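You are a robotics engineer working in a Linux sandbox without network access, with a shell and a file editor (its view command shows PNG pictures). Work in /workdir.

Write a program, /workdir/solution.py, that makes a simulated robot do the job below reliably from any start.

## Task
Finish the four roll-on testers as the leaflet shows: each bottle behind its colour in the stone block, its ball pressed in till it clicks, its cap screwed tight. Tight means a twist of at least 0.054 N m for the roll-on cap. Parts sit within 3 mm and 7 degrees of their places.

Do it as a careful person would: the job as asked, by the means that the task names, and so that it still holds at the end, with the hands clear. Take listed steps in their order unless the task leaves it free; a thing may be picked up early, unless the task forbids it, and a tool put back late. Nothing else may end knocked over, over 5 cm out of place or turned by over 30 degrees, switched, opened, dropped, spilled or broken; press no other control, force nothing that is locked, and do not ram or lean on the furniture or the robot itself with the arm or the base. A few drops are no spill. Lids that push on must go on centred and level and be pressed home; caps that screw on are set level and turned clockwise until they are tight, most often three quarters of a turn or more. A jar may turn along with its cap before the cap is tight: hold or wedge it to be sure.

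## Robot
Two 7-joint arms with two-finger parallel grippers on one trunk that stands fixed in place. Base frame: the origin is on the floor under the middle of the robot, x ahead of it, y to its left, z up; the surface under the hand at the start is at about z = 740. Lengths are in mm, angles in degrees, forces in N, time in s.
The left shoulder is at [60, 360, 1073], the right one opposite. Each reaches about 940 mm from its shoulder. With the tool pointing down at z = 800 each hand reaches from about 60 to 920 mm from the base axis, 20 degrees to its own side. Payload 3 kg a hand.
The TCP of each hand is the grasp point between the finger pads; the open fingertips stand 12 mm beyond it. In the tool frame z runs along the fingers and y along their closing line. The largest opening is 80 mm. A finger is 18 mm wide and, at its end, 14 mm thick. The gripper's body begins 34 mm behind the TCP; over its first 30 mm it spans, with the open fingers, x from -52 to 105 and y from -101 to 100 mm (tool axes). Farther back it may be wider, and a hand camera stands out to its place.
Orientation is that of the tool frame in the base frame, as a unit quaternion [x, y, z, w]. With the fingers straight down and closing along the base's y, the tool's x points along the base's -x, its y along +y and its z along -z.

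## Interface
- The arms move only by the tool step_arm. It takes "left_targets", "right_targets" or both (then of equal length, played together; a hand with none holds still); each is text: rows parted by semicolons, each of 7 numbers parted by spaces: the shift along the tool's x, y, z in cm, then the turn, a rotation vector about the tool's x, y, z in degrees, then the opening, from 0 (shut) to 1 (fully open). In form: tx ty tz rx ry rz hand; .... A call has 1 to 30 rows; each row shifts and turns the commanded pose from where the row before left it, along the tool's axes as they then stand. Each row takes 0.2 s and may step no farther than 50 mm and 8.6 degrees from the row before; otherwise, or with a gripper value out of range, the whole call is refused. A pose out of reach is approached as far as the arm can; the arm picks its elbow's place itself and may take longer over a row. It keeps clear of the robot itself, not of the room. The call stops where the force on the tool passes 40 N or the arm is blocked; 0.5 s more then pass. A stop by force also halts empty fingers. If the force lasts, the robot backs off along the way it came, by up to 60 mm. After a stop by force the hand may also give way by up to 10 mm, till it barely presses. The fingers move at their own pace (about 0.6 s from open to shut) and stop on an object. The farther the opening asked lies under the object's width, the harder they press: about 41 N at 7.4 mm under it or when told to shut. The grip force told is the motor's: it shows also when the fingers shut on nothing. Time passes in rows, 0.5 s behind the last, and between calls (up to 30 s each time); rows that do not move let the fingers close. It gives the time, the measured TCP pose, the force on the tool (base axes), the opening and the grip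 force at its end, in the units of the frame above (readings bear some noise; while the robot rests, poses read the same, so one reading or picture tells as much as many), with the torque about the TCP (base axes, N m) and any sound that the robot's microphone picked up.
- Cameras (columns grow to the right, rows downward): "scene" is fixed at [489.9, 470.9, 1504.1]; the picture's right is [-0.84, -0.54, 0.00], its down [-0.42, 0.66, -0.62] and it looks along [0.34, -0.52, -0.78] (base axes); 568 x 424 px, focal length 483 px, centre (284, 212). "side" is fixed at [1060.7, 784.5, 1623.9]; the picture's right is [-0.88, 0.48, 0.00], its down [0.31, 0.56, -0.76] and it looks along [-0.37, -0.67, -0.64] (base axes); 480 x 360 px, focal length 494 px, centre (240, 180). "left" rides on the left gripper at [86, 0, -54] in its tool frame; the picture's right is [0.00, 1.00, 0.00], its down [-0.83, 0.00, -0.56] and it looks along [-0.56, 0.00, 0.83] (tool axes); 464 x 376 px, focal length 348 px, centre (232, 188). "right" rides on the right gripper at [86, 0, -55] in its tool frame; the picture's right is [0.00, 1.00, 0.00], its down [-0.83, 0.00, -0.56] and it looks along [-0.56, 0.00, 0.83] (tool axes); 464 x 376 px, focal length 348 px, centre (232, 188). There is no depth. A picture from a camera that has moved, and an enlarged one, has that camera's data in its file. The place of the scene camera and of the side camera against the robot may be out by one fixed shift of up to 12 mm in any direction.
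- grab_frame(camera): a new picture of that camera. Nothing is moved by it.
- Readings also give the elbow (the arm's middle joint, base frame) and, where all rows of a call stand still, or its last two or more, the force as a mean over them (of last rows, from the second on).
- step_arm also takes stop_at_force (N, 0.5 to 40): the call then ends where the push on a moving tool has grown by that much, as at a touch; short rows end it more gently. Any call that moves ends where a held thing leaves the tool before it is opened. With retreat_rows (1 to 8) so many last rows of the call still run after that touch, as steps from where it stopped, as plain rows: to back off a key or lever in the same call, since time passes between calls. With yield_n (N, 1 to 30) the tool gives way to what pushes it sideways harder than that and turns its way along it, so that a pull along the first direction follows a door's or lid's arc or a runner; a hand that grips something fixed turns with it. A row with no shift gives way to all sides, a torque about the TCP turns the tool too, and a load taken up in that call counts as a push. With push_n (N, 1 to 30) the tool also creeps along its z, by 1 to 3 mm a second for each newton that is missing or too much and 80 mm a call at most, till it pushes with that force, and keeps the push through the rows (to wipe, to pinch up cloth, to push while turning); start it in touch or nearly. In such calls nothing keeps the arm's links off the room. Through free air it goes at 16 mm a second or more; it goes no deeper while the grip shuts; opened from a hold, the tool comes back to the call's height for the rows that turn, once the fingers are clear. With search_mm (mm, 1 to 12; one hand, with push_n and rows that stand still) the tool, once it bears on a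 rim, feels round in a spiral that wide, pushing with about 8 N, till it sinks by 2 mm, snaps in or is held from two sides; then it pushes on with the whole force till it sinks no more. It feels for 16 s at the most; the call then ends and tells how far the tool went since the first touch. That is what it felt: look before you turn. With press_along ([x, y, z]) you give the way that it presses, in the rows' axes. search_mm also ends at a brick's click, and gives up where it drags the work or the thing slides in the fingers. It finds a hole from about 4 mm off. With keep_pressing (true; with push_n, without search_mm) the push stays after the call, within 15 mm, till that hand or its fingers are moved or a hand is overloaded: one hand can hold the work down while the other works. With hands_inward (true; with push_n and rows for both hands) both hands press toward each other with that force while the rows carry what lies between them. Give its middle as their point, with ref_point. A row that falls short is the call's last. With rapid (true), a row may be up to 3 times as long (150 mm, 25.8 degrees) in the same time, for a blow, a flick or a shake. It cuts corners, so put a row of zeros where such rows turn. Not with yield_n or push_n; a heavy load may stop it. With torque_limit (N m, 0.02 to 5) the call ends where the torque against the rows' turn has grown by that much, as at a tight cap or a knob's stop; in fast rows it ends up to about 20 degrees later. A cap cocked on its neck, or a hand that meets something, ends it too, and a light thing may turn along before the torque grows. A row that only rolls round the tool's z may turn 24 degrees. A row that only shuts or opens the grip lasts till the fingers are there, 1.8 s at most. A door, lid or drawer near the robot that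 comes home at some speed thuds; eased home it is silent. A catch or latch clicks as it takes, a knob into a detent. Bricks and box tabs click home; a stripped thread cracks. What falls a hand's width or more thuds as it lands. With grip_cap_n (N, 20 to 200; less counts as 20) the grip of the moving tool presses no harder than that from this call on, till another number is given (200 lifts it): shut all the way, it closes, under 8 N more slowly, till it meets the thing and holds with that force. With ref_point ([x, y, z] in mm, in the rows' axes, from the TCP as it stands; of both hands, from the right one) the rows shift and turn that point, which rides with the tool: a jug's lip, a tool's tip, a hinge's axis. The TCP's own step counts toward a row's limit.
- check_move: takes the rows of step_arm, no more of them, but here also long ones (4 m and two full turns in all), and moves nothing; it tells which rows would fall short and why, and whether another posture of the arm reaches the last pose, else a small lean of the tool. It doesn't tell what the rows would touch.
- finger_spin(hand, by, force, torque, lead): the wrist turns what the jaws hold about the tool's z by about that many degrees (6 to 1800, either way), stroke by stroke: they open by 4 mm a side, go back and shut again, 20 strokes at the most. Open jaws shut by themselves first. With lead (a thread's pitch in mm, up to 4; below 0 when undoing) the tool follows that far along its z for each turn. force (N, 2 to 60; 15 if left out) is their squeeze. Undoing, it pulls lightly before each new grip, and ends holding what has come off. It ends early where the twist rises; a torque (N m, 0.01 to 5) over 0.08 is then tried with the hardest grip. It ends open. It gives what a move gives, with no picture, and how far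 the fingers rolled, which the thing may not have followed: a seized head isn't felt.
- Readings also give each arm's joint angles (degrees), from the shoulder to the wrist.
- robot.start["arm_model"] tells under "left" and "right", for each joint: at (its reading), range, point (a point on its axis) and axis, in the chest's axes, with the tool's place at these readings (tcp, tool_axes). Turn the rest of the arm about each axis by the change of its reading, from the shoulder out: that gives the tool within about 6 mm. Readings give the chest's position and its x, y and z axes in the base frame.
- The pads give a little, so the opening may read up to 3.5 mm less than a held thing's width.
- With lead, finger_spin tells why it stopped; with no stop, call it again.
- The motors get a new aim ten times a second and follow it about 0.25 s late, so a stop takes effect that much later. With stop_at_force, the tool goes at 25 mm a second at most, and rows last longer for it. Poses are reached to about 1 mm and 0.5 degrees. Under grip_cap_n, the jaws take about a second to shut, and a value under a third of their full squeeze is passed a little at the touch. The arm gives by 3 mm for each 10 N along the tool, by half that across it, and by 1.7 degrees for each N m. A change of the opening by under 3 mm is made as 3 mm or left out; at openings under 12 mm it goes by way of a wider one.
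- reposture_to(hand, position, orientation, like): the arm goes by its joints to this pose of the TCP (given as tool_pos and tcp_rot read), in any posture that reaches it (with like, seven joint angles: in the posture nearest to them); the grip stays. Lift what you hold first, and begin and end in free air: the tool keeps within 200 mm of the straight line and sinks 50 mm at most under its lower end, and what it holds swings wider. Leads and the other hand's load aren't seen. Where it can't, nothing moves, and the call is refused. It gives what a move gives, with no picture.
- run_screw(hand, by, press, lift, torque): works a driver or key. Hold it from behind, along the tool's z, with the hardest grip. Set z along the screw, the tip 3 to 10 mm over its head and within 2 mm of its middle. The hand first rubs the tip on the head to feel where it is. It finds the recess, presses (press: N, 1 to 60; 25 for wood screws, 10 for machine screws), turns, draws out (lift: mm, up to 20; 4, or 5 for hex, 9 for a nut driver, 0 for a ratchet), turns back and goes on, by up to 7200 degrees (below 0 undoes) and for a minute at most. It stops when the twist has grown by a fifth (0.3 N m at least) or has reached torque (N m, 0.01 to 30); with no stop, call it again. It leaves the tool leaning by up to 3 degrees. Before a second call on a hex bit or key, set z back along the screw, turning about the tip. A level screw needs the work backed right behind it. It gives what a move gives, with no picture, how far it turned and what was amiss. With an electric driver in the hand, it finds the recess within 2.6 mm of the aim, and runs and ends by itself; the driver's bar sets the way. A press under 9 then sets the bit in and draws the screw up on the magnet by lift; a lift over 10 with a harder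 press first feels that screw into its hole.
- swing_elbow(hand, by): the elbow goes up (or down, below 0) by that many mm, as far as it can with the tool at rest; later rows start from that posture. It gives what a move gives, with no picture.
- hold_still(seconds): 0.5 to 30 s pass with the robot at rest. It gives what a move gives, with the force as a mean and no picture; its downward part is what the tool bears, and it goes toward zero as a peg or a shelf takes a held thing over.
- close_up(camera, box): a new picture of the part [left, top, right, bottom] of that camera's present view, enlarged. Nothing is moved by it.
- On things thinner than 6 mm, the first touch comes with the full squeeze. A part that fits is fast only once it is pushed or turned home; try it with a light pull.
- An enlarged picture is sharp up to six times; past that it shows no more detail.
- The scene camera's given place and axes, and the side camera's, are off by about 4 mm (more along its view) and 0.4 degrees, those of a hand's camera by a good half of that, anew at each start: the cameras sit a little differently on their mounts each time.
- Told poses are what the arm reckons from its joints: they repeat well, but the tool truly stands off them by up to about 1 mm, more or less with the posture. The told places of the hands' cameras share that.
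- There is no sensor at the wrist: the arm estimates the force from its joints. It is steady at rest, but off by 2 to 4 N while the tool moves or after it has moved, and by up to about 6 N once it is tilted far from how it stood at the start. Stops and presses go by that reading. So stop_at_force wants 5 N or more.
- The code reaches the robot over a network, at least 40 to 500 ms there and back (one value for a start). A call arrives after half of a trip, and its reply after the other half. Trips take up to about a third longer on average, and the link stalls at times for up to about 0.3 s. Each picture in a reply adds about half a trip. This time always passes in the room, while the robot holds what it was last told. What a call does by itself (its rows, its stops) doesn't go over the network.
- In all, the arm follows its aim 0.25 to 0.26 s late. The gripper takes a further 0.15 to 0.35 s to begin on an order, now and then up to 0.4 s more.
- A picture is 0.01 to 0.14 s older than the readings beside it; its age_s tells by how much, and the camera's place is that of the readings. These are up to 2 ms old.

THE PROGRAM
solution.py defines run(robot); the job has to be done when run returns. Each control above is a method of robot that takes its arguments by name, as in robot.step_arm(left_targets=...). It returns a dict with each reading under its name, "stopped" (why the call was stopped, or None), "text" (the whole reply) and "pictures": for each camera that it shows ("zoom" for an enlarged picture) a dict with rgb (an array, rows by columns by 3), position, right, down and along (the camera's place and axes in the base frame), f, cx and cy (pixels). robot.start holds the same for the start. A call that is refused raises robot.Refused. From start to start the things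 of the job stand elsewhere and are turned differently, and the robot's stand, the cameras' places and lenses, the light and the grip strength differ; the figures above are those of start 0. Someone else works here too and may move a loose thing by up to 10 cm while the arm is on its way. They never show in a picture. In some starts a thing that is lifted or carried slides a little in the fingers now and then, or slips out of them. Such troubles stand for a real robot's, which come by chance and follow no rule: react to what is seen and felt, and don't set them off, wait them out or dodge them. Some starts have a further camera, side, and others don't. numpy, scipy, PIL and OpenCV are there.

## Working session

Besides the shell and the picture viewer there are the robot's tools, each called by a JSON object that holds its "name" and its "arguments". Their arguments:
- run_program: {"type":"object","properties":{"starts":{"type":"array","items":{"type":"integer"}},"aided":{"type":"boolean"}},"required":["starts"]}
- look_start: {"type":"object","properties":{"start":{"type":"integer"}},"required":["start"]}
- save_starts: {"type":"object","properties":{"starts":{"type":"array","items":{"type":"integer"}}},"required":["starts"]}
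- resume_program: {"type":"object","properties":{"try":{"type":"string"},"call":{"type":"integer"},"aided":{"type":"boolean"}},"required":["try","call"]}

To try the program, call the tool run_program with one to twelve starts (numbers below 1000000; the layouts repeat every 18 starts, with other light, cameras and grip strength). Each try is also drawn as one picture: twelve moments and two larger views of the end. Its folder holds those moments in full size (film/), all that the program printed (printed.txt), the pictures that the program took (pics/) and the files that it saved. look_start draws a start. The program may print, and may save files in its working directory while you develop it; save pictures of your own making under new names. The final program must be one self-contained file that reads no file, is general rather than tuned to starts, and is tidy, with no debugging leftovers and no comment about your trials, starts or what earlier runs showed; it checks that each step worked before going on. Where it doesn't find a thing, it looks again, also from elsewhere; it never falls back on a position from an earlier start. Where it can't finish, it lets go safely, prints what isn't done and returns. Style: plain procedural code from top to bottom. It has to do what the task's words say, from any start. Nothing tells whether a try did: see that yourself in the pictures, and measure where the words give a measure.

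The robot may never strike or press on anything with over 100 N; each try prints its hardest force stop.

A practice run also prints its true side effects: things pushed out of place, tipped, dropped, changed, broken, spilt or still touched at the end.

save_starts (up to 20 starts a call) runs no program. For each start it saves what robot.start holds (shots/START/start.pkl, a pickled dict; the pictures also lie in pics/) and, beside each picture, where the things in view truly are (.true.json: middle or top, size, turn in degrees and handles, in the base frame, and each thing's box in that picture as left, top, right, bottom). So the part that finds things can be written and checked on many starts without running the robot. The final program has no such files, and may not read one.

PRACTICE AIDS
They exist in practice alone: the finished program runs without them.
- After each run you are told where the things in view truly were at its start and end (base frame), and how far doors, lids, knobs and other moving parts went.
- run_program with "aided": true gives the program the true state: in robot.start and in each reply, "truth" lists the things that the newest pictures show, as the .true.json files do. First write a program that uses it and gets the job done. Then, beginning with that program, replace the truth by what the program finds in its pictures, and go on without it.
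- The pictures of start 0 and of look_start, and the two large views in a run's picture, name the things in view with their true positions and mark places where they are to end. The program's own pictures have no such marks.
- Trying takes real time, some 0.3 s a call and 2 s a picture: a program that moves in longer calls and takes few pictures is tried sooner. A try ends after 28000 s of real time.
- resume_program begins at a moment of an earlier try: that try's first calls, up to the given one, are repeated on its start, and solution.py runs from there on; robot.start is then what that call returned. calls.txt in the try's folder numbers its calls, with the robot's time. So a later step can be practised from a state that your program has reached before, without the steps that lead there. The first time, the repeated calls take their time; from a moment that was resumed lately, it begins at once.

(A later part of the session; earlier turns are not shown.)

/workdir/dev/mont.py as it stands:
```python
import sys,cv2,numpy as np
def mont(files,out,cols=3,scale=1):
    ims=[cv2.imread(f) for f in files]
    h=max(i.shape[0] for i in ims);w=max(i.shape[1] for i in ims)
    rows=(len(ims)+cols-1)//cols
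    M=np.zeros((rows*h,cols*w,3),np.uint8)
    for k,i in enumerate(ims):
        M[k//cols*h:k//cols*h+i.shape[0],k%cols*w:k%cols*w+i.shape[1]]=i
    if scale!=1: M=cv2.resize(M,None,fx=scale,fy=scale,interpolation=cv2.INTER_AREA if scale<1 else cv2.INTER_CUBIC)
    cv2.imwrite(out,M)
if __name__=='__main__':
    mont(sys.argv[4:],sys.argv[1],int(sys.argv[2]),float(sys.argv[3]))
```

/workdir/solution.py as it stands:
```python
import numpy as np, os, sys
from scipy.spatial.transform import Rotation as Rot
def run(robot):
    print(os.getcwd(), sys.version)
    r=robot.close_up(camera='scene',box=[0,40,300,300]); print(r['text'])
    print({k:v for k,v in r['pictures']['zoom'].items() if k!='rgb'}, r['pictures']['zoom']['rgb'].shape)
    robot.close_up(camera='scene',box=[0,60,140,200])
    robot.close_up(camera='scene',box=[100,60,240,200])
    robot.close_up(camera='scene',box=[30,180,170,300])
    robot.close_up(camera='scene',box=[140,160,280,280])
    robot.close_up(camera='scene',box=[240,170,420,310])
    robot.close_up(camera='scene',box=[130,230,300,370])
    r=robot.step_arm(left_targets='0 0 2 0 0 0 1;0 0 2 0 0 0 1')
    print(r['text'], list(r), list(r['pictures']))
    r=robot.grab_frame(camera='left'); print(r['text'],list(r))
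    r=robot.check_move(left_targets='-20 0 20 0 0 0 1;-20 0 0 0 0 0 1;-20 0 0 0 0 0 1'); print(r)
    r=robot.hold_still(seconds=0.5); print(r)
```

{"name": "run_program", "arguments": {"starts": [3], "aided": true}}

```text
start 3: the program ran to its end; ended at 5 s after 11 calls; force stops 0; side effects: none; picture: runs/002_start3/film.png
truly, at the start (base frame, mm): stone tester block middle [572.0, 5.0, 754.0], turned 4.0 degrees; lavender roll-on bottle middle [638.0, 323.0, 775.0], turned -96.0 degrees; mint roll-on bottle middle [650.0, 110.0, 775.0], turned -90.0 degrees; calendula roll-on bottle middle [520.0, 137.0, 775.0], turned -43.0 degrees; rose roll-on bottle middle [658.0, 240.0, 775.0], turned 67.0 degrees; roller ball middle [683.0, -74.0, 765.0], turned -92.0 degrees; roll-on cap middle [619.0, -103.0, 754.0], turned -68.0 degrees; roller ball middle [682.0, -119.0, 765.0], turned -92.0 degrees; roll-on cap middle [577.0, -96.0, 754.0], turned -96.0 degrees; roller ball middle [681.0, -164.0, 765.0], turned -92.0 degrees; roll-on cap middle [495.0, -130.0, 754.0], turned -100.0 degrees; roller ball middle [679.0, -209.0, 765.0], turned -92.0 degrees; roll-on cap middle [540.0, -208.0, 750.0], turned -110.0 degrees; roller ball holder middle [681.0, -141.0, 751.0], turned -92.0 degrees; roll-on tester leaflet middle [853.0, 77.0, 873.0], turned -96.0 degrees
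truly, at the end (base frame, mm): stone tester block middle [572.0, 5.0, 754.0], turned 4.0 degrees; lavender roll-on bottle middle [638.0, 323.0, 775.0], turned -96.0 degrees; mint roll-on bottle middle [650.0, 110.0, 775.0], turned -90.0 degrees; calendula roll-on bottle middle [520.0, 137.0, 775.0], turned -43.0 degrees; rose roll-on bottle middle [658.0, 240.0, 775.0], turned 67.0 degrees; roller ball middle [683.0, -74.0, 765.0], turned -92.0 degrees; roll-on cap middle [619.0, -103.0, 754.0], turned -68.0 degrees; roller ball middle [682.0, -119.0, 765.0], turned -92.0 degrees; roll-on cap middle [577.0, -96.0, 754.0], turned -96.0 degrees; roller ball middle [681.0, -164.0, 765.0], turned -92.0 degrees; roll-on cap middle [495.0, -130.0, 754.0], turned -100.0 degrees; roller ball middle [679.0, -209.0, 765.0], turned -92.0 degrees; roll-on cap middle [540.0, -208.0, 750.0], turned -110.0 degrees; roller ball holder middle [681.0, -141.0, 751.0], turned -92.0 degrees; roll-on tester leaflet middle [853.0, 77.0, 873.0], turned -96.0 degrees
 [-0.07, 0.01, -0.02], 'right_opening': 80.0, 'right_grasp_force': 0.1, 'right_joint angles': [9.0, -13.6, 8.8, 146.1, 2.8, 47.4, 15.6], 'right_elbow': [63.0, -347.1, 1399.0], 'chest position': [0.1, -0.1, 1073.0], 'chest axes': [[1.0, 0.0, 0.0], [0.0, 1.0, 0.0], [0.0, 0.0, 1.0]], 'truth': [{'name': 'stone tester block', 'centre': [572.0, 5.0, 754.0], 'size': [192.0, 68.0, 28.0], 'yaw': 4.0, 'tilt': 0, 'foot_top_z': [740.0, 768.0]}, {'name': 'lavender roll-on bottle', 'centre': [638.0, 323.0, 775.0], 'size': [20.0, 20.0, 70.0], 'yaw': -96.0, 'tilt': 0, 'foot_top_z': [740.0, 810.0]}, {'name': 'mint roll-on bottle', 'centre': [650.0, 110.0, 775.0], 'size': [20.0, 20.0, 70.0], 'yaw': -90.0, 'tilt': 0, 'foot_top_z': [740.0, 810.0]},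 {'name': 'calendula roll-on bottle', 'centre': [520.0, 137.0, 775.0], 'size': [20.0, 20.0, 70.0], 'yaw': -43.0, 'tilt': 0, 'foot_top_z': [740.0, 810.0]}, {'name': 'rose roll-on bottle', 'centre': [658.0, 240.0, 775.0], 'size': [20.0, 20.0, 70.0], 'yaw': 67.0, 'tilt': 0, 'foot_top_z': [740.0, 810.0]}, {'name': 'roller ball', 'centre': [683.0, -74.0, 765.0], 'size': [14.0, 14.0, 22.0], 'yaw': -92.0, 'tilt': 0, 'foot_top_z': [754.0, 776.0]}, {'name': 'roll-on cap', 'centre': [619.0, -103.0, 754.0], 'size': [21.0, 21.0, 29.0], 'yaw': -68.0, 'tilt': 0, 'foot_top_z': [740.0, 769.0]}, {'name': 'roller ball', 'centre': [682.0, -119.0, 765.0], 'size': [14.0, 14.0, 22.0], 'yaw': -92.0, 'tilt': 0, 'foot_top_z': [754.0, 776.0]}, {'name': 'roll-on cap', 'centre': [577.0, -96.0, 754.0], 'size': [21.0, 21.0, 29.0], 'yaw': -96.0, 'tilt': 0, 'foot_top_z': [740.0, 769.0]}, {'name': 'roller ball', 'centre': [681.0, -164.0, 765.0], 'size': [14.0, 14.0, 22.0], 'yaw': -92.0, 'tilt': 0, 'foot_top_z': [754.0, 776.0]}, {'name': 'roll-on cap', 'centre': [495.0, -130.0, 754.0], 'size': [21.0, 21.0, 29.0], 'yaw': -100.0, 'tilt': 0, 'foot_top_z': [740.0, 769.0]}, {'name': 'roller ball', 'centre': [679.0, -209.0, 765.0], 'size': [14.0, 14.0, 22.0], 'yaw': -92.0, 'tilt': 0, 'foot_top_z': [754.0, 776.0]}, {'name': 'roll-on cap', 'centre': [540.0, -208.0, 750.0], 'size': [21.0, 21.0, 29.0], 'yaw': -110.0, 'tilt': 90, 'foot_top_z': [740.0, 761.0]}, {'name': 'roller ball holder', 'centre': [681.0, -141.0, 751.0], 'size': [176.0, 40.0, 22.0], 'yaw': -92.0, 'tilt': 0, 'foot_top_z': [740.0, 762.0]}, {'name': 'roll-on tester leaflet', 'centre': [853.0, 77.0, 873.0], 'size': [420.0, 193.0, 265.0], 'yaw': -96.0, 'tilt': 0, 'foot_top_z': [740.0, 1005.0]}], 'pictures': {}}
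```

```bash
cd /workdir; ls -R runs | head -60; cut -c1-900 runs/002_start3/printed.txt; cat runs/002_start3/calls.txt
```

```text
runs:
002_start3

runs/002_start3:
calls.txt
film
film.png
pics
printed.txt
solution.py

runs/002_start3/film:
00_0s.png
01_0s.png
02_0s.png
03_0s.png
04_0s.png
05_0s.png
06_5s.png
07_5s.png
08_5s.png
09_5s.png
10_5s.png
11_5s.png

runs/002_start3/pics:
000_left.json
000_left.png
000_right.json
000_right.png
000_scene.json
000_scene.png
000_side.json
000_side.png
001_zoom.json
001_zoom.png
002_zoom.json
002_zoom.png
003_zoom.json
003_zoom.png
004_zoom.json
004_zoom.png
005_zoom.json
005_zoom.png
006_zoom.json
006_zoom.png
007_zoom.json
007_zoom.png
009_left.json
009_left.png
/workdir/runs/002_start3 3.13.15 (main, Aug  5 2026, 12:25:43) [GCC 15.3.0]
1.63 times; it has an f, cx and cy of its own
{'position': array([  87.7,  585.2, 1315.3]), 'right': array([-0.7335, -0.6796,  0.    ]), 'down': array([-0.3645,  0.3935, -0.844 ]), 'along': array([ 0.5736, -0.6191, -0.5364]), 'f': 949.9, 'cx': 463.1, 'cy': 280.5, 'age_s': 0.031} (424, 568, 3)
clock: 3.0
left_tool_pos: [515.5, 111.4, 962.2]
left_tcp_rot: [0.001, 1.0, 0.0, 0.0]
left_ft_force: [0.2, 0.7, 1.2]
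left_torque: [-0.08, 0.09, -0.22]
left_opening: 80.0
left_grasp_force: 0.0
left_joint angles: [21.0, 3.5, 7.6, 131.6, -0.7, 44.9, 29.0]
left_elbow: [149.9, 314.0, 1383.0]
right_tool_pos: [472.5, -228.0, 993.1]
right_tcp_rot: [0.0, 1.0, 0.0, 0.0]
right_ft_force: [-0.1, -0.1, -0.1]
right_torque: [-0.07, 0.01, -0.01]
right_opening: 80.0
right_grasp_force: 0.1
right_joint angles: [9.0, -13.6, 8.8, 146.1, 2.8, 47.4, 15.6]
right_elbow: [63.0, -347.1, 1399.0]
left joints allow a turn about the tool's z of: [230.0, -90.0]
chest position: [0.1, -0.1, 1073.0]
chest axes: [[1.0, 0.0, 0.0], [0.0, 1.0, 0.0], [0.0, 0.0, 1.0]] ['stopped', 'text', 'clock', 'left_tool_pos', 'left_tcp_rot', 'left_ft_force', 'left_torque', 'left_opening', 'left_grasp_force', 'left_joint angles', 'left_elbow', 'right_tool_pos', 'right_tcp_rot', 'right_ft_force', 'right_torque', 'right_opening', 'right_grasp_force', 'right_joint angles', 'right_elbow', "left joints allow a turn about the tool's z of", 'chest position', 'chest axes', 'truth', 'pictures'] []
taken ['stopped', 'text', 'taken', 'truth', 'pictures']
{'stopped': None, 'text': 'left hand would fall short: row 2, 3 (row 2: the arm is stretched; short by 95.0 mm and 0.0 degrees; no clear posture reaches the last pose from here)', 'left hand would fall short': 'row 2, 3 (row 2: the arm is stretched; short by 95.0 mm and 0.0 degrees; no clear posture reaches the last pose from here)', 'truth': [{'name': 'stone tester block', 'centre': [572.0, 5.0, 754.0], 'size': [192.0, 68.0, 28.0], 'yaw': 4.0, 'tilt': 0, 'foot_top_z': [740.0, 768.0]}, {'name': 'lavender roll-on bottle', 'centre': [638.0, 323.0, 775.0], 'size': [20.0, 20.0, 70.0], 'yaw': -96.0, 'tilt': 0, 'foot_top_z': [740.0, 810.0]}, {'name': 'mint roll-on bottle', 'centre': [650.0, 110.0, 775.0], 'size':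 [20.0, 20.0, 70.0], 'yaw': -90.0, 'tilt': 0, 'foot_top_z': [740.0, 810.0]}, {'name': 'calendula roll-on bottle', 'centre': [520.0, 137.0, 775.0], 'size': [20.0, 20.0, 70.0], 'yaw': -4
{'stopped': None, 'text': 'clock: 4.6\nleft_tool_pos: [515.3, 111.5, 962.6]\nleft_tcp_rot: [0.002, 1.0, 0.0, 0.0]\nleft_ft_force: [0.4, 0.6, 1.0]\nleft_mean force: [0.33, 0.65, 0.99]\nleft_torque: [-0.09, 0.11, -0.19]\nleft_opening: 80.0\nleft_grasp_force: 0.1\nleft_joint angles: [21.1, 3.5, 7.6, 131.7, -0.7, 44.9, 29.0]\nleft_elbow: [149.9, 314.0, 1383.0]\nright_tool_pos: [472.5, -228.0, 993.1]\nright_tcp_rot: [0.0, 1.0, 0.0, 0.0]\nright_ft_force: [-0.1, -0.1, -0.1]\nright_mean force: [-0.08, -0.03, -0.08]\nright_torque: [-0.07, 0.01, -0.02]\nright_opening: 80.0\nright_grasp_force: 0.1\nright_joint angles: [9.0, -13.6, 8.8, 146.1, 2.8, 47.4, 15.6]\nright_elbow: [63.0, -347.1, 1399.0]\nchest position: [0.1, -0.1, 1073.0]\nchest axes: [[1.0, 0.0, 0.0], [0.0, 1.0, 0.0], [0.0, 0.0, 1.0]]', 'clock': 4.6, 'left_tool_pos': [515.3, 111.5, 962.6], 'left_tcp_rot': [0.002, 1.0, 0.0, 0.0], 'left_ft
1 0.1 s close_up
2 0.4 s close_up
3 0.7 s close_up
4 0.9 s close_up
5 1.2 s close_up
6 1.5 s close_up
7 1.8 s close_up
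8 3.0 s step_arm
9 3.1 s grab_frame
10 3.4 s check_move
11 4.6 s hold_still
```

```bash
cd /workdir; cat > dev/base.py <<'E'
import numpy as np, cv2, pickle
from scipy.spatial.transform import Rotation as Rot
np.set_printoptions(precision=2,suppress=True,linewidth=200)
S={}
DOWN=Rot.from_quat([0,1,0,0])
def tool(yaw=0,pitch=0,roll=0):
    return Rot.from_euler('z',yaw,degrees=True)*Rot.from_euler('y',-pitch,degrees=True)*Rot.from_euler('x',roll,degrees=True)*DOWN
def init(robot):
    S['robot']=robot; S['r']=robot.start
    for h in('left','right'):
        S[h]=dict(p=np.array(robot.start[h+'_tool_pos']),R=Rot.from_quat(robot.start[h+'_tcp_rot']),g=robot.start[h+'_opening']/80 if robot.start[h+'_grasp_force']<3 else 0)
def show(r,h,tag=''):
    print(tag,'t',r['clock'],'p',r[h+'_tool_pos'],'q',r[h+'_tcp_rot'],'F',r[h+'_ft_force'],'T',r[h+'_torque'],'open',r[h+'_opening'],r[h+'_grasp_force'],'J',r[h+'_joint angles'],'stop',r['stopped'],{k:v for k,v in r.items() if not(k.startswith(('left_','right_','chest')) or k in('text','truth','pictures','clock','stopped'))})
def rows_to(h,p,R,g,step=45,rs=8):
    s=S[h]; p0,R0=s['p'],s['R']
    rv=(R0.inv()*R).as_rotvec()
    n=int(max(1,np.ceil(np.linalg.norm(p-p0)/step),np.ceil(np.degrees(np.linalg.norm(rv))/rs)))
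    out=[]
    for i in range(n):
        Ri=R0*Rot.from_rotvec(rv*i/n)
        d=Ri.inv().apply((p-p0)/n)/10
        out.append(' '.join('%.4f'%v for v in [*d,*np.degrees(rv/n),g]))
    return out
def go(h,p=None,R=None,g=None,step=45,rs=8,still=0,tag='',**kw):
    s=S[h]
    p=s['p'] if p is None else np.array(p,float); R=s['R'] if R is None else R; g=s['g'] if g is None else g
    rows=rows_to(h,p,R,g,step,rs)+['0 0 0 0 0 0 %.4f'%g]*still
    for i in range(0,len(rows),30):
        r=S['robot'].step_arm(**{h+'_targets':';'.join(rows[i:i+30])},**kw)
        if r['stopped']: break
    s.update(p=p,R=R,g=g)
    if r['stopped'] or kw: s.update(p=np.array(r[h+'_tool_pos']),R=Rot.from_quat(r[h+'_tcp_rot']))
    S['r']=r
    show(r,h,tag+' ->%s'%p)
    return r
def truth(name):
    return [t for t in S['robot'].start['truth'] if name in t['name']]
def proj(c,P):
    d=np.asarray(P,float)-c['position']
    z=d@c['along']
    return np.stack([c['cx']+c['f']*(d@c['right'])/z,c['cy']+c['f']*(d@c['down'])/z],-1)
def zoom_at(cam,P,half=40):
    c=S['robot'].grab_frame(camera=cam)['pictures'][cam]
    u,v=proj(c,P); H,W=c['rgb'].shape[:2]; hw=half*W/H
    u=np.clip(u,hw,W-hw); v=np.clip(v,half,H-half)
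    return S['robot'].close_up(camera=cam,box=[int(u-hw),int(v-half),int(u+hw),int(v+half)])['pictures']['zoom']
E
cat > dev/e1.py <<'E'
def run(robot):
    init(robot)
    go('right',[480,-400,1000])
    go('left',[620,60,1010],tool(-6,22))
    robot.grab_frame(camera='left')
    for b in ([30,20,250,200],[220,20,440,200],[30,150,250,330],[220,150,440,330],[120,80,340,260]):
        robot.close_up(camera='left',box=b)
    go('left',[520,137,900],tool(0))
    go('left',[500,137,850],tool(0))
    zoom_at('left',[520,137,790],60)
    go('left',[560,15,850],tool(0))
    zoom_at('left',[572,15,768],60)
    go('left',[470,-130,800],tool(0))
    zoom_at('left',[495,-130,754],50)
    go('left',[470,-130,900],tool(0))
    go('left',[450,300,950],tool(0))
    go('right',[660,-164,900],tool(0))
    go('right',[660,-164,810],tool(0))
    zoom_at('right',[681,-164,765],40)
    go('right',[540,-208,830],tool(0))
    go('right',[540,-208,830],tool(-110+90))
    zoom_at('right',[540,-208,750],40)
    go('right',[540,-208,830],tool(-110+180))
    zoom_at('right',[540,-208,750],40)
    go('right',[540,-208,830],tool(-110+90))
    go('right',[540,-208,830],tool(-110))
    zoom_at('right',[540,-208,750],40)
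E
cat dev/base.py dev/e1.py > solution.py
```

```text
(no output)
```

{"name": "run_program", "arguments": {"starts": [3], "aided": true}}

```text
start 3: the program ran to its end; ended at 35 s after 35 calls; force stops 0; side effects: none; picture: runs/003_start3/film.png
truly, at the start (base frame, mm): stone tester block middle [572.0, 5.0, 754.0], turned 4.0 degrees; lavender roll-on bottle middle [638.0, 323.0, 775.0], turned -96.0 degrees; mint roll-on bottle middle [650.0, 110.0, 775.0], turned -90.0 degrees; calendula roll-on bottle middle [520.0, 137.0, 775.0], turned -43.0 degrees; rose roll-on bottle middle [658.0, 240.0, 775.0], turned 67.0 degrees; roller ball middle [683.0, -74.0, 765.0], turned -92.0 degrees; roll-on cap middle [619.0, -103.0, 754.0], turned -68.0 degrees; roller ball middle [682.0, -119.0, 765.0], turned -92.0 degrees; roll-on cap middle [577.0, -96.0, 754.0], turned -96.0 degrees; roller ball middle [681.0, -164.0, 765.0], turned -92.0 degrees; roll-on cap middle [495.0, -130.0, 754.0], turned -100.0 degrees; roller ball middle [679.0, -209.0, 765.0], turned -92.0 degrees; roll-on cap middle [540.0, -208.0, 750.0], turned -110.0 degrees; roller ball holder middle [681.0, -141.0, 751.0], turned -92.0 degrees; roll-on tester leaflet middle [853.0, 77.0, 873.0], turned -96.0 degrees
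truly, at the end (base frame, mm): stone tester block middle [572.0, 5.0, 754.0], turned 4.0 degrees; lavender roll-on bottle middle [638.0, 323.0, 775.0], turned -96.0 degrees; mint roll-on bottle middle [650.0, 110.0, 775.0], turned -90.0 degrees; calendula roll-on bottle middle [520.0, 137.0, 775.0], turned -43.0 degrees; rose roll-on bottle middle [658.0, 240.0, 775.0], turned 67.0 degrees; roll-on cap middle [619.0, -103.0, 754.0], turned -68.0 degrees; roller ball middle [682.0, -119.0, 765.0], turned -92.0 degrees; roll-on cap middle [577.0, -96.0, 754.0], turned -96.0 degrees; roller ball middle [681.0, -164.0, 765.0], turned -92.0 degrees; roll-on cap middle [495.0, -130.0, 754.0], turned -100.0 degrees; roller ball middle [679.0, -209.0, 765.0], turned -92.0 degrees; roll-on cap middle [540.0, -208.0, 750.0], turned -110.0 degrees; roller ball holder middle [681.0, -141.0, 751.0], turned -92.0 degrees; sage spray bottle middle [530.0, 561.0, 786.0], turned -90.0 degrees; nettle dropper bottle middle [596.0, 561.0, 791.0], turned -112.0 degrees; ginger pill bottle middle [662.0, 561.0, 775.0], turned -79.0 degrees
.12] open 80.0 0.1 J [41.4, 38.5, 8.9, 106.0, -9.6, 36.2, 56.2] stop None {"left joints allow a turn about the tool's z of": [290.0, -100.0]}
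 ->[ 470. -130.  900.] t 13.7 p [469.8, -129.8, 899.7] q [0.001, 1.0, -0.001, 0.0] F [0.0, -0.1, -0.1] T [-0.02, 0.1, 0.11] open 80.0 0.1 J [40.0, 27.7, 10.9, 107.0, -7.0, 45.8, 54.5] stop None {"left joints allow a turn about the tool's z of": [290.0, -70.0]}
 ->[450. 300. 950.] t 17.2 p [450.3, 299.5, 949.9] q [0.001, 1.0, 0.0, 0.0] F [-0.1, 0.5, 0.6] T [-0.18, 0.15, -0.22] open 80.0 0.0 J [13.9, -15.0, -5.4, 155.2, -2.2, 39.7, 10.3] stop None {"left joints allow a turn about the tool's z of": [260.0, -110.0]}
 ->[ 660. -164.  900.] t 20.0 p [660.0, -164.7, 899.7] q [0.0, 1.0, 0.0, 0.0] F [-0.1, -0.1, 0.2] T [-0.06, -0.02, -0.2] open 80.0 0.0 J [12.7, 26.3, 5.6, 108.9, -3.5, 45.0, 20.3] stop None {"right joints allow a turn about the tool's z of": [130.0, -260.0]}
 ->[ 660. -164.  810.] t 21.2 p [660.3, -164.4, 810.5] q [0.0, 1.0, 0.0, 0.0] F [0.3, 0.0, 0.1] T [-0.12, -0.07, -0.21] open 80.0 0.1 J [13.5, 35.9, 4.7, 108.4, -4.7, 35.9, 21.1] stop None {"right joints allow a turn about the tool's z of": [130.0, -260.0]}
 ->[ 540. -208.  830.] t 23.1 p [540.5, -208.7, 830.4] q [0.0, 1.0, 0.001, 0.003] F [1.7, 1.6, -0.8] T [-0.3, 0.21, -0.13] open 80.0 0.2 J [11.7, 17.9, 5.4, 136.8, -3.9, 25.1, 20.3] stop None {"right joints allow a turn about the tool's z of": [140.0, -270.0]}
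 ->[ 540. -208.  830.] t 24.4 p [539.9, -208.6, 830.0] q [0.176, 0.984, 0.001, 0.0] F [0.0, 1.4, -0.6] T [-0.14, 0.03, 0.04] open 80.0 0.0 J [15.5, 18.0, 1.9, 136.6, -1.2, 25.4, 38.6] stop None {"right joints allow a turn about the tool's z of": [120.0, -290.0]}
 ->[ 540. -208.  830.] t 28.0 p [540.4, -208.4, 830.5] q [-0.577, 0.817, 0.0, -0.001] F [0.5, 1.2, -0.8] T [-0.3, 0.15, -0.1] open 80.0 0.1 J [-1.5, 18.9, 17.5, 136.2, -12.8, 26.4, -43.7] stop None {"right joints allow a turn about the tool's z of": [210.0, -200.0]}
 ->[ 540. -208.  830.] t 31.6 p [540.6, -208.8, 830.1] q [0.174, 0.985, 0.001, 0.001] F [0.3, 1.3, -0.4] T [-0.17, 0.07, -0.11] open 80.0 0.0 J [15.6, 17.9, 1.7, 136.6, -1.1, 25.3, 38.4] stop None {"right joints allow a turn about the tool's z of": [120.0, -290.0]}
 ->[ 540. -208.  830.] t 34.8 p [540.2, -208.0, 830.2] q [0.82, 0.572, 0.0, -0.001] F [0.9, 0.6, -0.1] T [-0.05, -0.1, -0.12] open 80.0 0.0 J [36.0, 18.8, -17.0, 136.3, 12.8, 26.2, 118.6] stop None {"right joints allow a turn about the tool's z of": [30.0, -360.0]}
```

```bash
cd /workdir; ls runs/003_start3/pics/*.png; cd runs/003_start3/pics; python3 /workdir/dev/mont.py /workdir/view/a.png 3 1 $(ls *.png | sed -n 5,10p);  python3 /workdir/dev/mont.py /workdir/view/b.png 4 1 $(ls *.png | sed -n 11,30p)
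```

```text
runs/003_start3/pics/000_left.png
runs/003_start3/pics/000_right.png
runs/003_start3/pics/000_scene.png
runs/003_start3/pics/000_side.png
runs/003_start3/pics/003_left.png
runs/003_start3/pics/004_zoom.png
runs/003_start3/pics/005_zoom.png
runs/003_start3/pics/006_zoom.png
runs/003_start3/pics/007_zoom.png
runs/003_start3/pics/008_zoom.png
runs/003_start3/pics/012_left.png
runs/003_start3/pics/013_zoom.png
runs/003_start3/pics/015_left.png
runs/003_start3/pics/016_zoom.png
runs/003_start3/pics/019_left.png
runs/003_start3/pics/020_zoom.png
runs/003_start3/pics/026_right.png
runs/003_start3/pics/027_zoom.png
runs/003_start3/pics/031_right.png
runs/003_start3/pics/032_zoom.png
runs/003_start3/pics/034_right.png
runs/003_start3/pics/036_zoom.png
runs/003_start3/pics/040_right.png
runs/003_start3/pics/041_zoom.png
```

View /workdir/view/a.png

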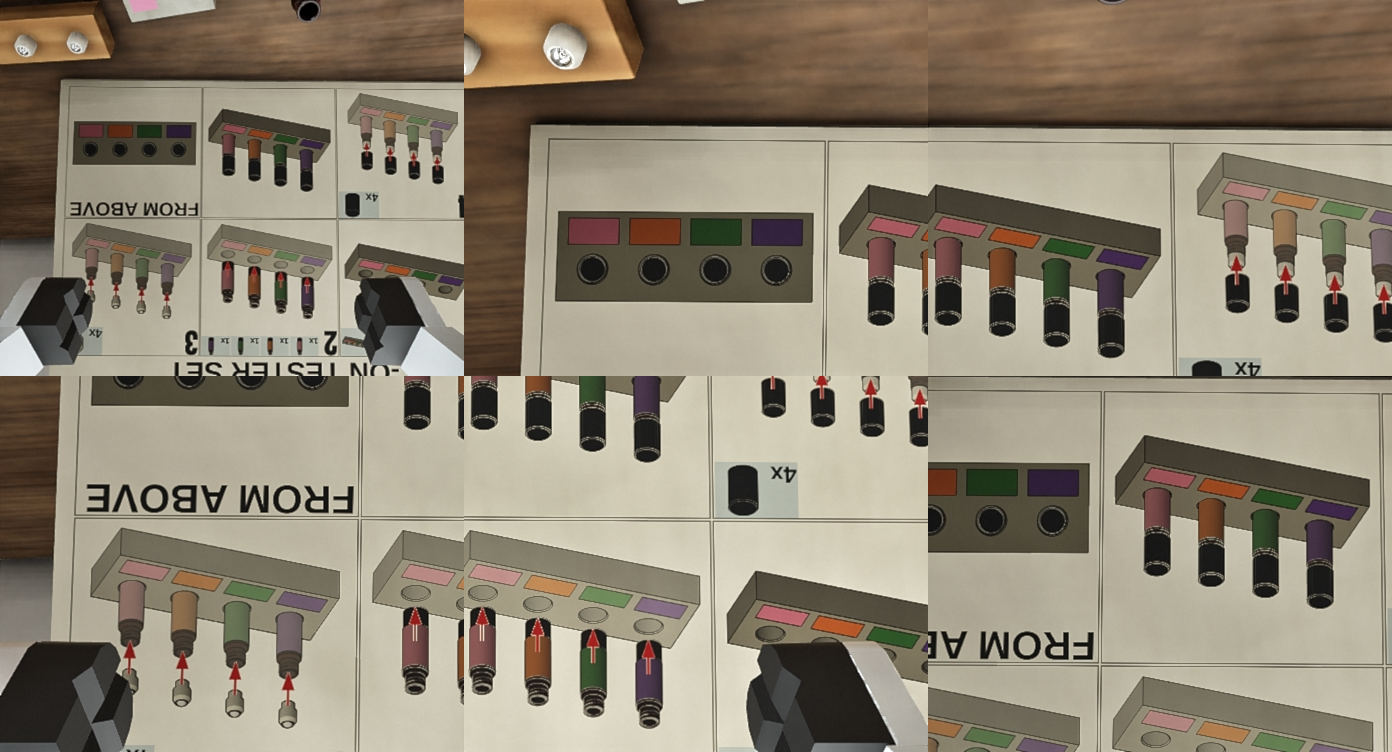

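View /workdir/view/b.png

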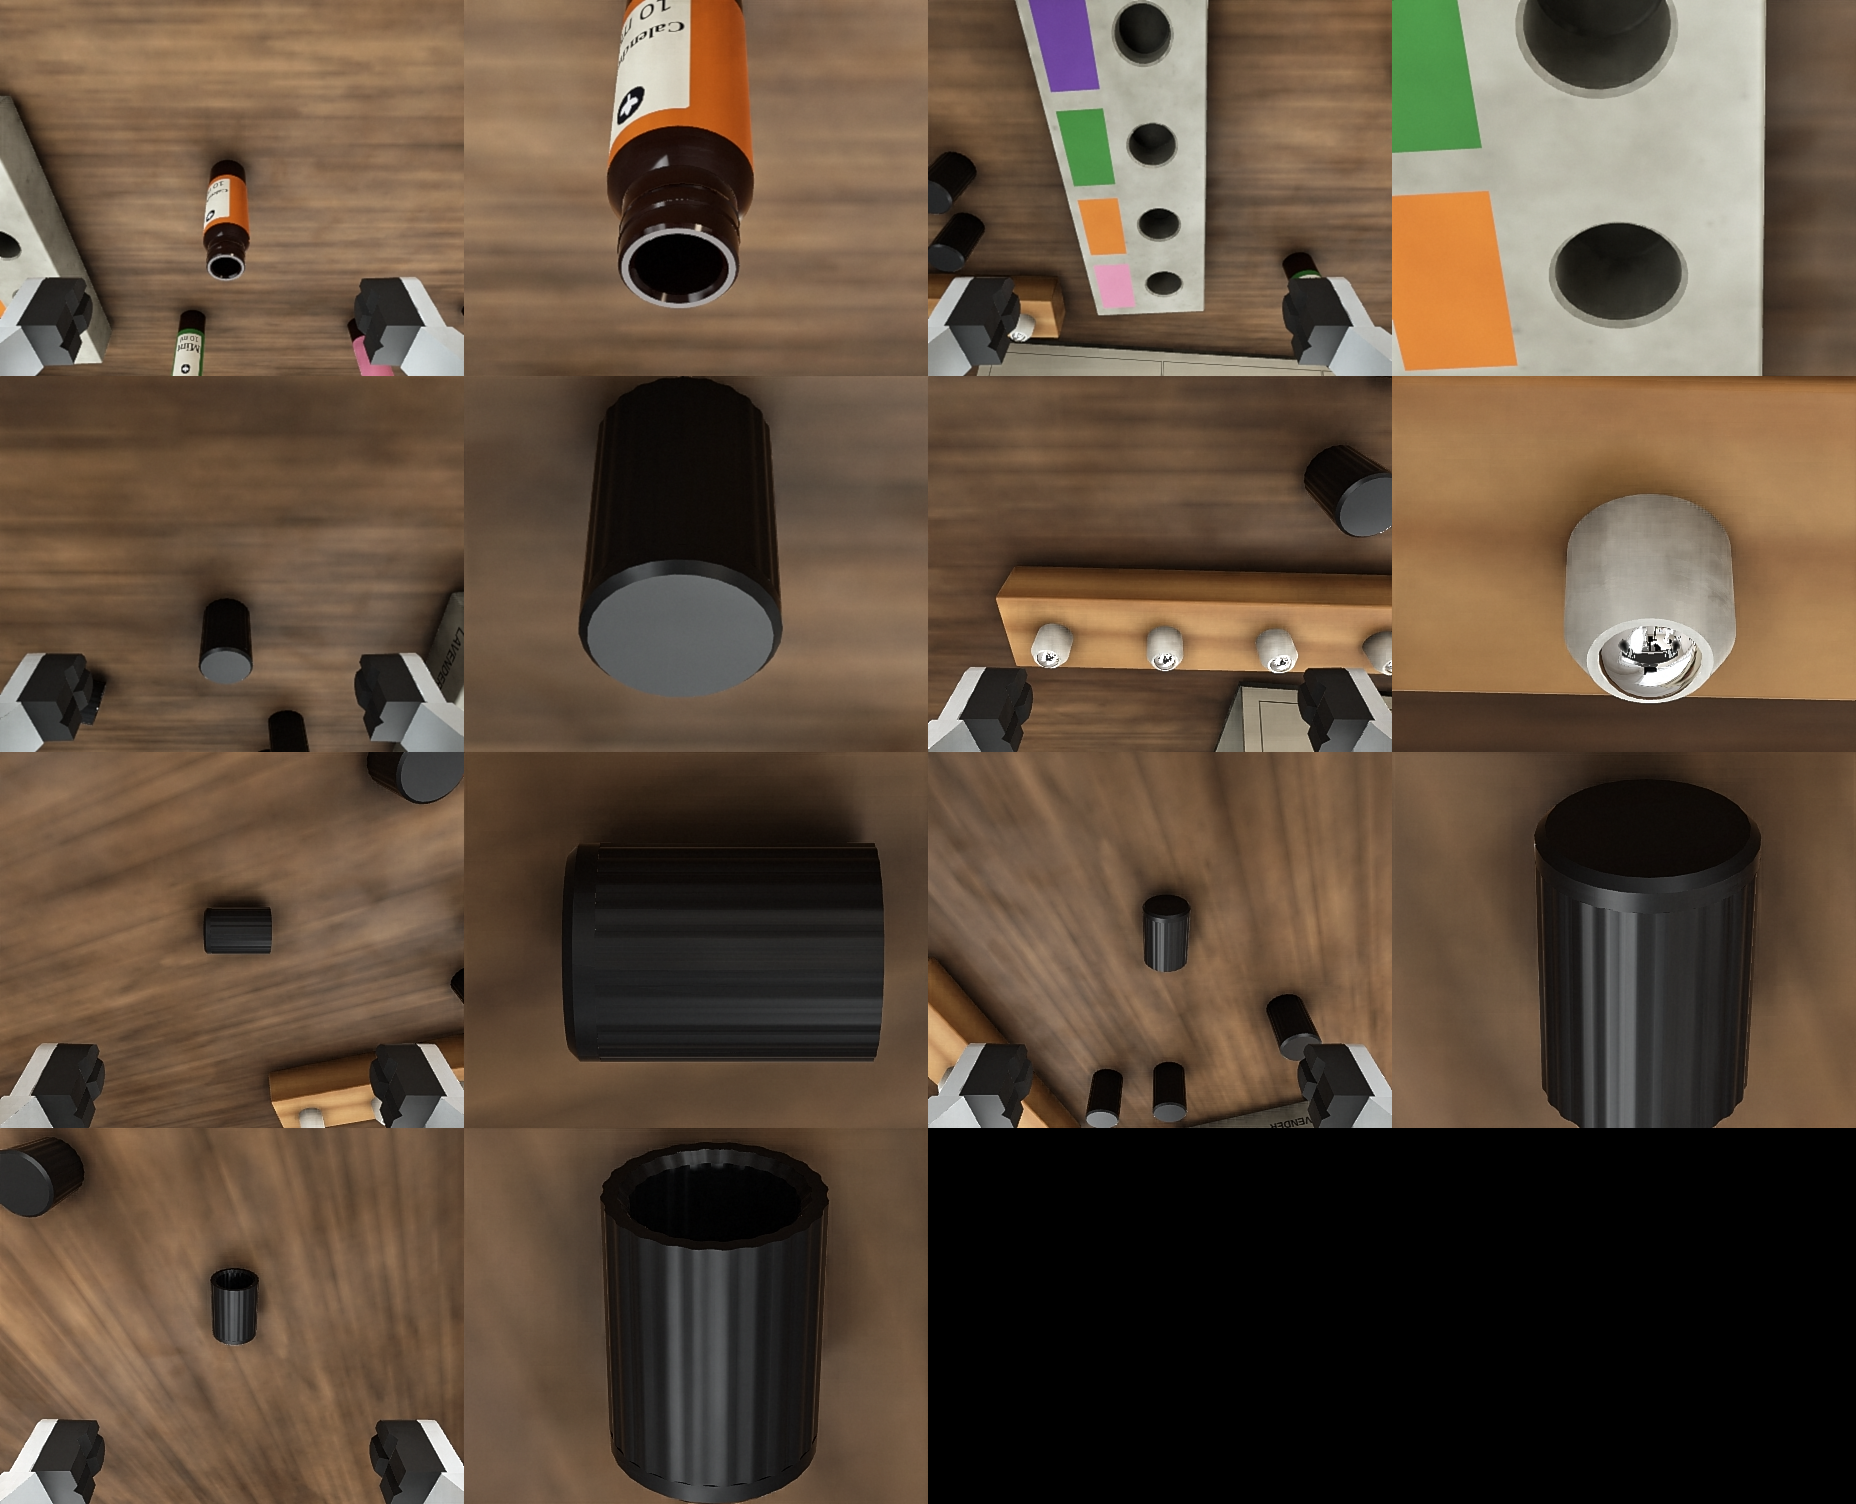

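```bash
cd /workdir; cat > dev/u.py <<'E'
import json,cv2,numpy as np
np.set_printoptions(precision=2,suppress=True,linewidth=200)
def load(f):
    c=json.load(open(f[:-4]+'.json'))
    c={k:(np.array(v) if isinstance(v,list) else v) for k,v in c.items()}
    c['rgb']=cv2.imread(f)[:,:,::-1].copy()
    return c
def ray(c,uv):
    uv=np.asarray(uv,float)
    return ((uv[...,0:1]-c['cx'])/c['f'])*c['right']+((uv[...,1:2]-c['cy'])/c['f'])*c['down']+c['along']
def onz(c,uv,z):
    d=ray(c,uv); return c['position']+d*((z-c['position'][2])/d[...,2:3])
def proj(c,P):
    d=np.asarray(P,float)-c['position']
    z=d@c['along']
    return np.stack([c['cx']+c['f']*(d@c['right'])/z,c['cy']+c['f']*(d@c['down'])/z],-1)
def warp(c,o,ex,ey,nx,ny):
    X,Y=np.meshgrid(np.arange(nx),np.arange(ny))
    P=np.array(o)+X[...,None]*np.array(ex)+Y[...,None]*np.array(ey)
    uv=proj(c,P).astype(np.float32)-0.5
    return cv2.remap(c['rgb'],uv[...,0],uv[...,1],cv2.INTER_LINEAR)
def save(f,rgb): cv2.imwrite(f,np.ascontiguousarray(rgb[:,:,::-1]) if rgb.ndim==3 else rgb)
E
cat > dev/t.py <<'E'
import sys; sys.path.insert(0,'dev')
from u import *
c=load('runs/003_start3/pics/015_left.png')
a=np.radians(4); ex=np.array([np.cos(a),np.sin(a),0]); ey=np.array([-np.sin(a),np.cos(a),0])
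o=np.array([572,5,768])-110*ex+45*ey
w=warp(c,o,ex/5,-ey/5,1100,450)
for x in range(0,1100,50): cv2.line(w,(x,0),(x,10),(255,255,0))
save('view/a.png',w)
g=cv2.cvtColor(w,cv2.COLOR_RGB2GRAY); hsv=cv2.cvtColor(w,cv2.COLOR_RGB2HSV)
for m in (g<80,hsv[...,1]>60):
    n,l,st,ce=cv2.connectedComponentsWithStats(m.astype(np.uint8))
    for i in range(1,n):
        if 3000<st[i,4]<30000: print(ce[i,0]/5-110,45-ce[i,1]/5,st[i,2:4]/5)
E
python3 dev/t.py; cat runs/003_start3/pics/013_zoom.json
```

```text
-72.93832718327184 8.78713407134071 [20.6 20.4]
-27.754428818159383 8.456303972366143 [20.2 20.2]
17.633952912019822 8.101412639405204 [20.2 20.4]
62.703316556975096 7.6732481610530385 [19.8 20.4]
-70.26814533965245 -20.09138704581359 [33.  19.8]
-27.2556517065305 -20.349873689868318 [37.8 20.2]
18.388003644462458 -20.672129985827084 [38.6 20.8]
63.905943457475075 -21.056861240630354 [36.4 19.2]
{"position": [413.1, 137.6, 904.4], "right": [0.0018, 1.0, -0.0011], "down": [0.8267, -0.0009, 0.5627], "along": [0.5627, -0.0019, -0.8267], "f": 1089.8, "cx": 235.1, "cy": 18.8, "age_s": 0.038}
```

View /workdir/view/a.png

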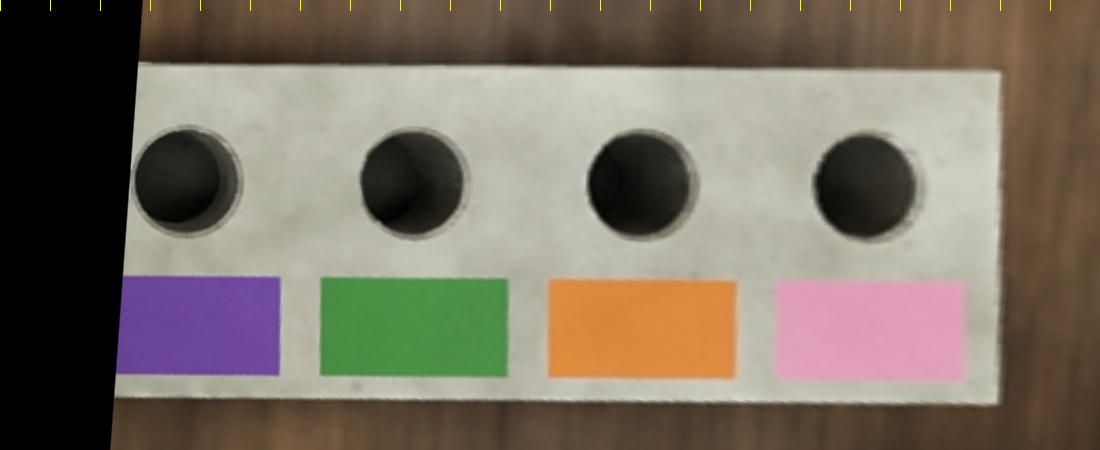

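```bash
cd /workdir; cat > dev/e2.py <<'E'
def run(robot):
    init(robot)
    B=truth('block')[0]; a=np.radians(B['yaw']); ex=np.array([np.cos(a),np.sin(a)]); ey=np.array([-np.sin(a),np.cos(a)])
    holes={n:np.array(B['centre'][:2])+ex*x+ey*10 for n,x in zip(('lavender','mint','calendula','rose'),(-69,-23,23,69))}
    go('right',[480,-400,1000])
    for n in ('calendula','mint'):
        b=truth(n)[0]['centre']; h=holes[n]
        go('left',[b[0],b[1],860],tool(0),0.6)
        go('left',[b[0],b[1],789],step=20,still=1)
        go('left',g=0,still=1,tag='grip')
        go('left',[b[0],b[1],880],step=25)
        go('left',[h[0],h[1],880])
        go('left',[h[0],h[1],823],still=2)
        robot.grab_frame(camera='left')
        go('left',[h[0],h[1],785],step=5,stop_at_force=10,tag='insert')
        r=robot.hold_still(seconds=0.5); show(r,'left'); print([t for t in r['truth'] if n in t['name']])
        r=go('left',push_n=15,search_mm=4,still=3,tag='search'); print(r['text'][-300:])
        robot.grab_frame(camera='left')
        go('left',g=0.42,still=1)
        go('left',[h[0],h[1],880],step=25)
        r=robot.grab_frame(camera='left'); print([t for t in r['truth'] if n in t['name']])
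    go('left',[500,300,950])
    bs=sorted([t['centre'] for t in truth('roller ball') if t['name']=='roller ball'],key=lambda c:-c[1])
    for n,b in zip(('calendula','mint'),bs):
        h=holes[n]
        go('right',[b[0],b[1],860],tool(0),0.4)
        go('right',[b[0],b[1],776],step=20,still=1)
        robot.grab_frame(camera='right')
        go('right',g=0,still=1,tag='grip')
        go('right',[b[0],b[1],880],step=25)
        go('right',[h[0],h[1],880])
        go('right',[h[0],h[1],846],still=2)
        zoom_at('right',[h[0],h[1],828],60)
        go('right',[h[0],h[1],825],step=3,stop_at_force=6,tag='insert')
        r=robot.hold_still(seconds=0.5); show(r,'right'); print([t for t in r['truth'] if t['name']=='roller ball' and t['centre'][2]>790])
        zoom_at('right',[h[0],h[1],828],60)
        r=go('right',push_n=25,search_mm=3,still=3,tag='search'); print(r['text'][-300:])
        zoom_at('right',[h[0],h[1],828],60)
        go('right',g=0.4,still=1)
        go('right',[h[0],h[1],860],step=25)
        zoom_at('right',[h[0],h[1],828],60)
        r=robot.grab_frame(camera='right'); print([t for t in r['truth'] if t['name']=='roller ball' and t['centre'][2]>790])
E
cat dev/base.py dev/e2.py > solution.py
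```

```text
(no output)
```

{"name": "run_program", "arguments": {"starts": [3], "aided": true}}

```text
start 3: the program ran to its end; ended at 123 s after 72 calls; force stops 0; side effects: none; picture: runs/004_start3/film.png
truly, at the start (base frame, mm): stone tester block middle [572.0, 5.0, 754.0], turned 4.0 degrees; lavender roll-on bottle middle [638.0, 323.0, 775.0], turned -96.0 degrees; mint roll-on bottle middle [650.0, 110.0, 775.0], turned -90.0 degrees; calendula roll-on bottle middle [520.0, 137.0, 775.0], turned -43.0 degrees; rose roll-on bottle middle [658.0, 240.0, 775.0], turned 67.0 degrees; roller ball middle [683.0, -74.0, 765.0], turned -92.0 degrees; roll-on cap middle [619.0, -103.0, 754.0], turned -68.0 degrees; roller ball middle [682.0, -119.0, 765.0], turned -92.0 degrees; roll-on cap middle [577.0, -96.0, 754.0], turned -96.0 degrees; roller ball middle [681.0, -164.0, 765.0], turned -92.0 degrees; roll-on cap middle [495.0, -130.0, 754.0], turned -100.0 degrees; roller ball middle [679.0, -209.0, 765.0], turned -92.0 degrees; roll-on cap middle [540.0, -208.0, 750.0], turned -110.0 degrees; roller ball holder middle [681.0, -141.0, 751.0], turned -92.0 degrees; roll-on tester leaflet middle [853.0, 77.0, 873.0], turned -96.0 degrees
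truly, at the end (base frame, mm): stone tester block middle [573.0, 1.0, 754.0], turned 1.0 degrees; lavender roll-on bottle middle [638.0, 323.0, 775.0], turned -96.0 degrees; mint roll-on bottle middle [550.0, 11.0, 785.0], turned -91.0 degrees; calendula roll-on bottle middle [542.0, 105.0, 750.0], turned 39.0 degrees; rose roll-on bottle middle [658.0, 240.0, 775.0], turned 67.0 degrees; roller ball middle [594.0, 9.0, 761.0], turned -92.0 degrees; roll-on cap middle [619.0, -103.0, 754.0], turned -68.0 degrees; roller ball middle [550.0, 11.0, 823.0], turned -92.0 degrees; roll-on cap middle [577.0, -96.0, 754.0], turned -96.0 degrees; roller ball middle [680.0, -164.0, 765.0], turned -91.0 degrees; roll-on cap middle [495.0, -130.0, 754.0], turned -100.0 degrees; roll-on cap middle [540.0, -208.0, 750.0], turned -110.0 degrees; roller ball holder middle [681.0, -141.0, 751.0], turned -91.0 degrees; roll-on tester leaflet middle [853.0, 77.0, 873.0], turned -96.0 degrees; sage spray bottle middle [530.0, 561.0, 786.0], turned -90.0 degrees; nettle dropper bottle middle [596.0, 561.0, 791.0], turned -112.0 degrees

insert ->[548.36  13.37 825.  ] t 102.0 p [545.0, 13.8, 840.1] q [-0.001, 1.0, 0.0, -0.002] F [-0.4, -0.9, -0.3] T [-0.05, -0.01, -0.12] open 13.0 40.0 J [29.6, 30.2, 8.1, 113.3, -6.5, 37.1, 41.7] stop stopped in row 3 (right hand): the force on the tool changed by as much as was asked; the commanded pose now lies on the row's line, as far along as the tool got {"right joints allow a turn about the tool's z of": [110.0, -280.0], 'stopped in row 3 (right hand)': "the force on the tool changed by as much as was asked; the commanded pose now lies on the row's line, as far along as the tool got"}
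 t 103.2 p [545.0, 13.8, 840.1] q [-0.001, 1.0, 0.0, -0.002] F [-0.5, -0.8, -0.5] T [-0.06, 0.0, -0.12] open 13.0 40.1 J [29.6, 30.2, 8.1, 113.3, -6.5, 37.1, 41.7] stop None {}
[{'name': 'roller ball', 'centre': [548.0, 14.0, 831.0], 'size': [14.0, 14.0, 22.0], 'yaw': -92.0, 'tilt': 0, 'foot_top_z': [820.0, 843.0]}]
search ->[545.   13.8 840.1] t 119.3 p [547.1, 12.3, 832.5] q [-0.001, 1.0, -0.006, -0.002] F [-1.8, -1.0, 0.6] T [-0.22, 0.09, -0.16] open 13.0 39.7 J [30.2, 31.3, 7.3, 112.6, -7.1, 37.1, 42.2] stop stopped in row 4 (right hand): it sank and bears again, or is held from two sides; the commanded pose is now the measured one {"right joints allow a turn about the tool's z of": [110.0, -280.0], 'the right tool went since the first touch': [1.5, -2.1, -7.6], 'heard': 'snap', 'stopped in row 4 (right hand)': 'it sank and bears again, or is held from two sides; the commanded pose is now the measured one'}
]
the right tool went since the first touch: [1.5, -2.1, -7.6]
chest position: [0.1, -0.1, 1073.0]
chest axes: [[1.0, 0.0, 0.0], [0.0, 1.0, 0.0], [0.0, 0.0, 1.0]]
heard: snap
stopped in row 4 (right hand): it sank and bears again, or is held from two sides; the commanded pose is now the measured one
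 ->[547.1  12.3 832.5] t 121.2 p [547.9, 13.1, 831.7] q [0.0, 1.0, -0.006, -0.002] F [-0.1, 1.7, -1.2] T [-0.17, -0.11, -0.12] open 31.9 0.2 J [30.3, 31.5, 7.3, 112.4, -7.1, 37.1, 42.3] stop None {"right joints allow a turn about the tool's z of": [110.0, -280.0]}
 ->[548.36  13.37 860.  ] t 122.3 p [549.2, 14.2, 859.2] q [0.0, 1.0, -0.006, -0.002] F [0.5, 1.1, -2.7] T [-0.11, -0.01, -0.17] open 31.9 0.1 J [30.0, 28.6, 7.7, 112.2, -6.5, 40.1, 41.8] stop None {"right joints allow a turn about the tool's z of": [110.0, -280.0]}
[{'name': 'roller ball', 'centre': [550.0, 11.0, 823.0], 'size': [14.0, 14.0, 22.0], 'yaw': -92.0, 'tilt': 0, 'foot_top_z': [812.0, 835.0]}]
```

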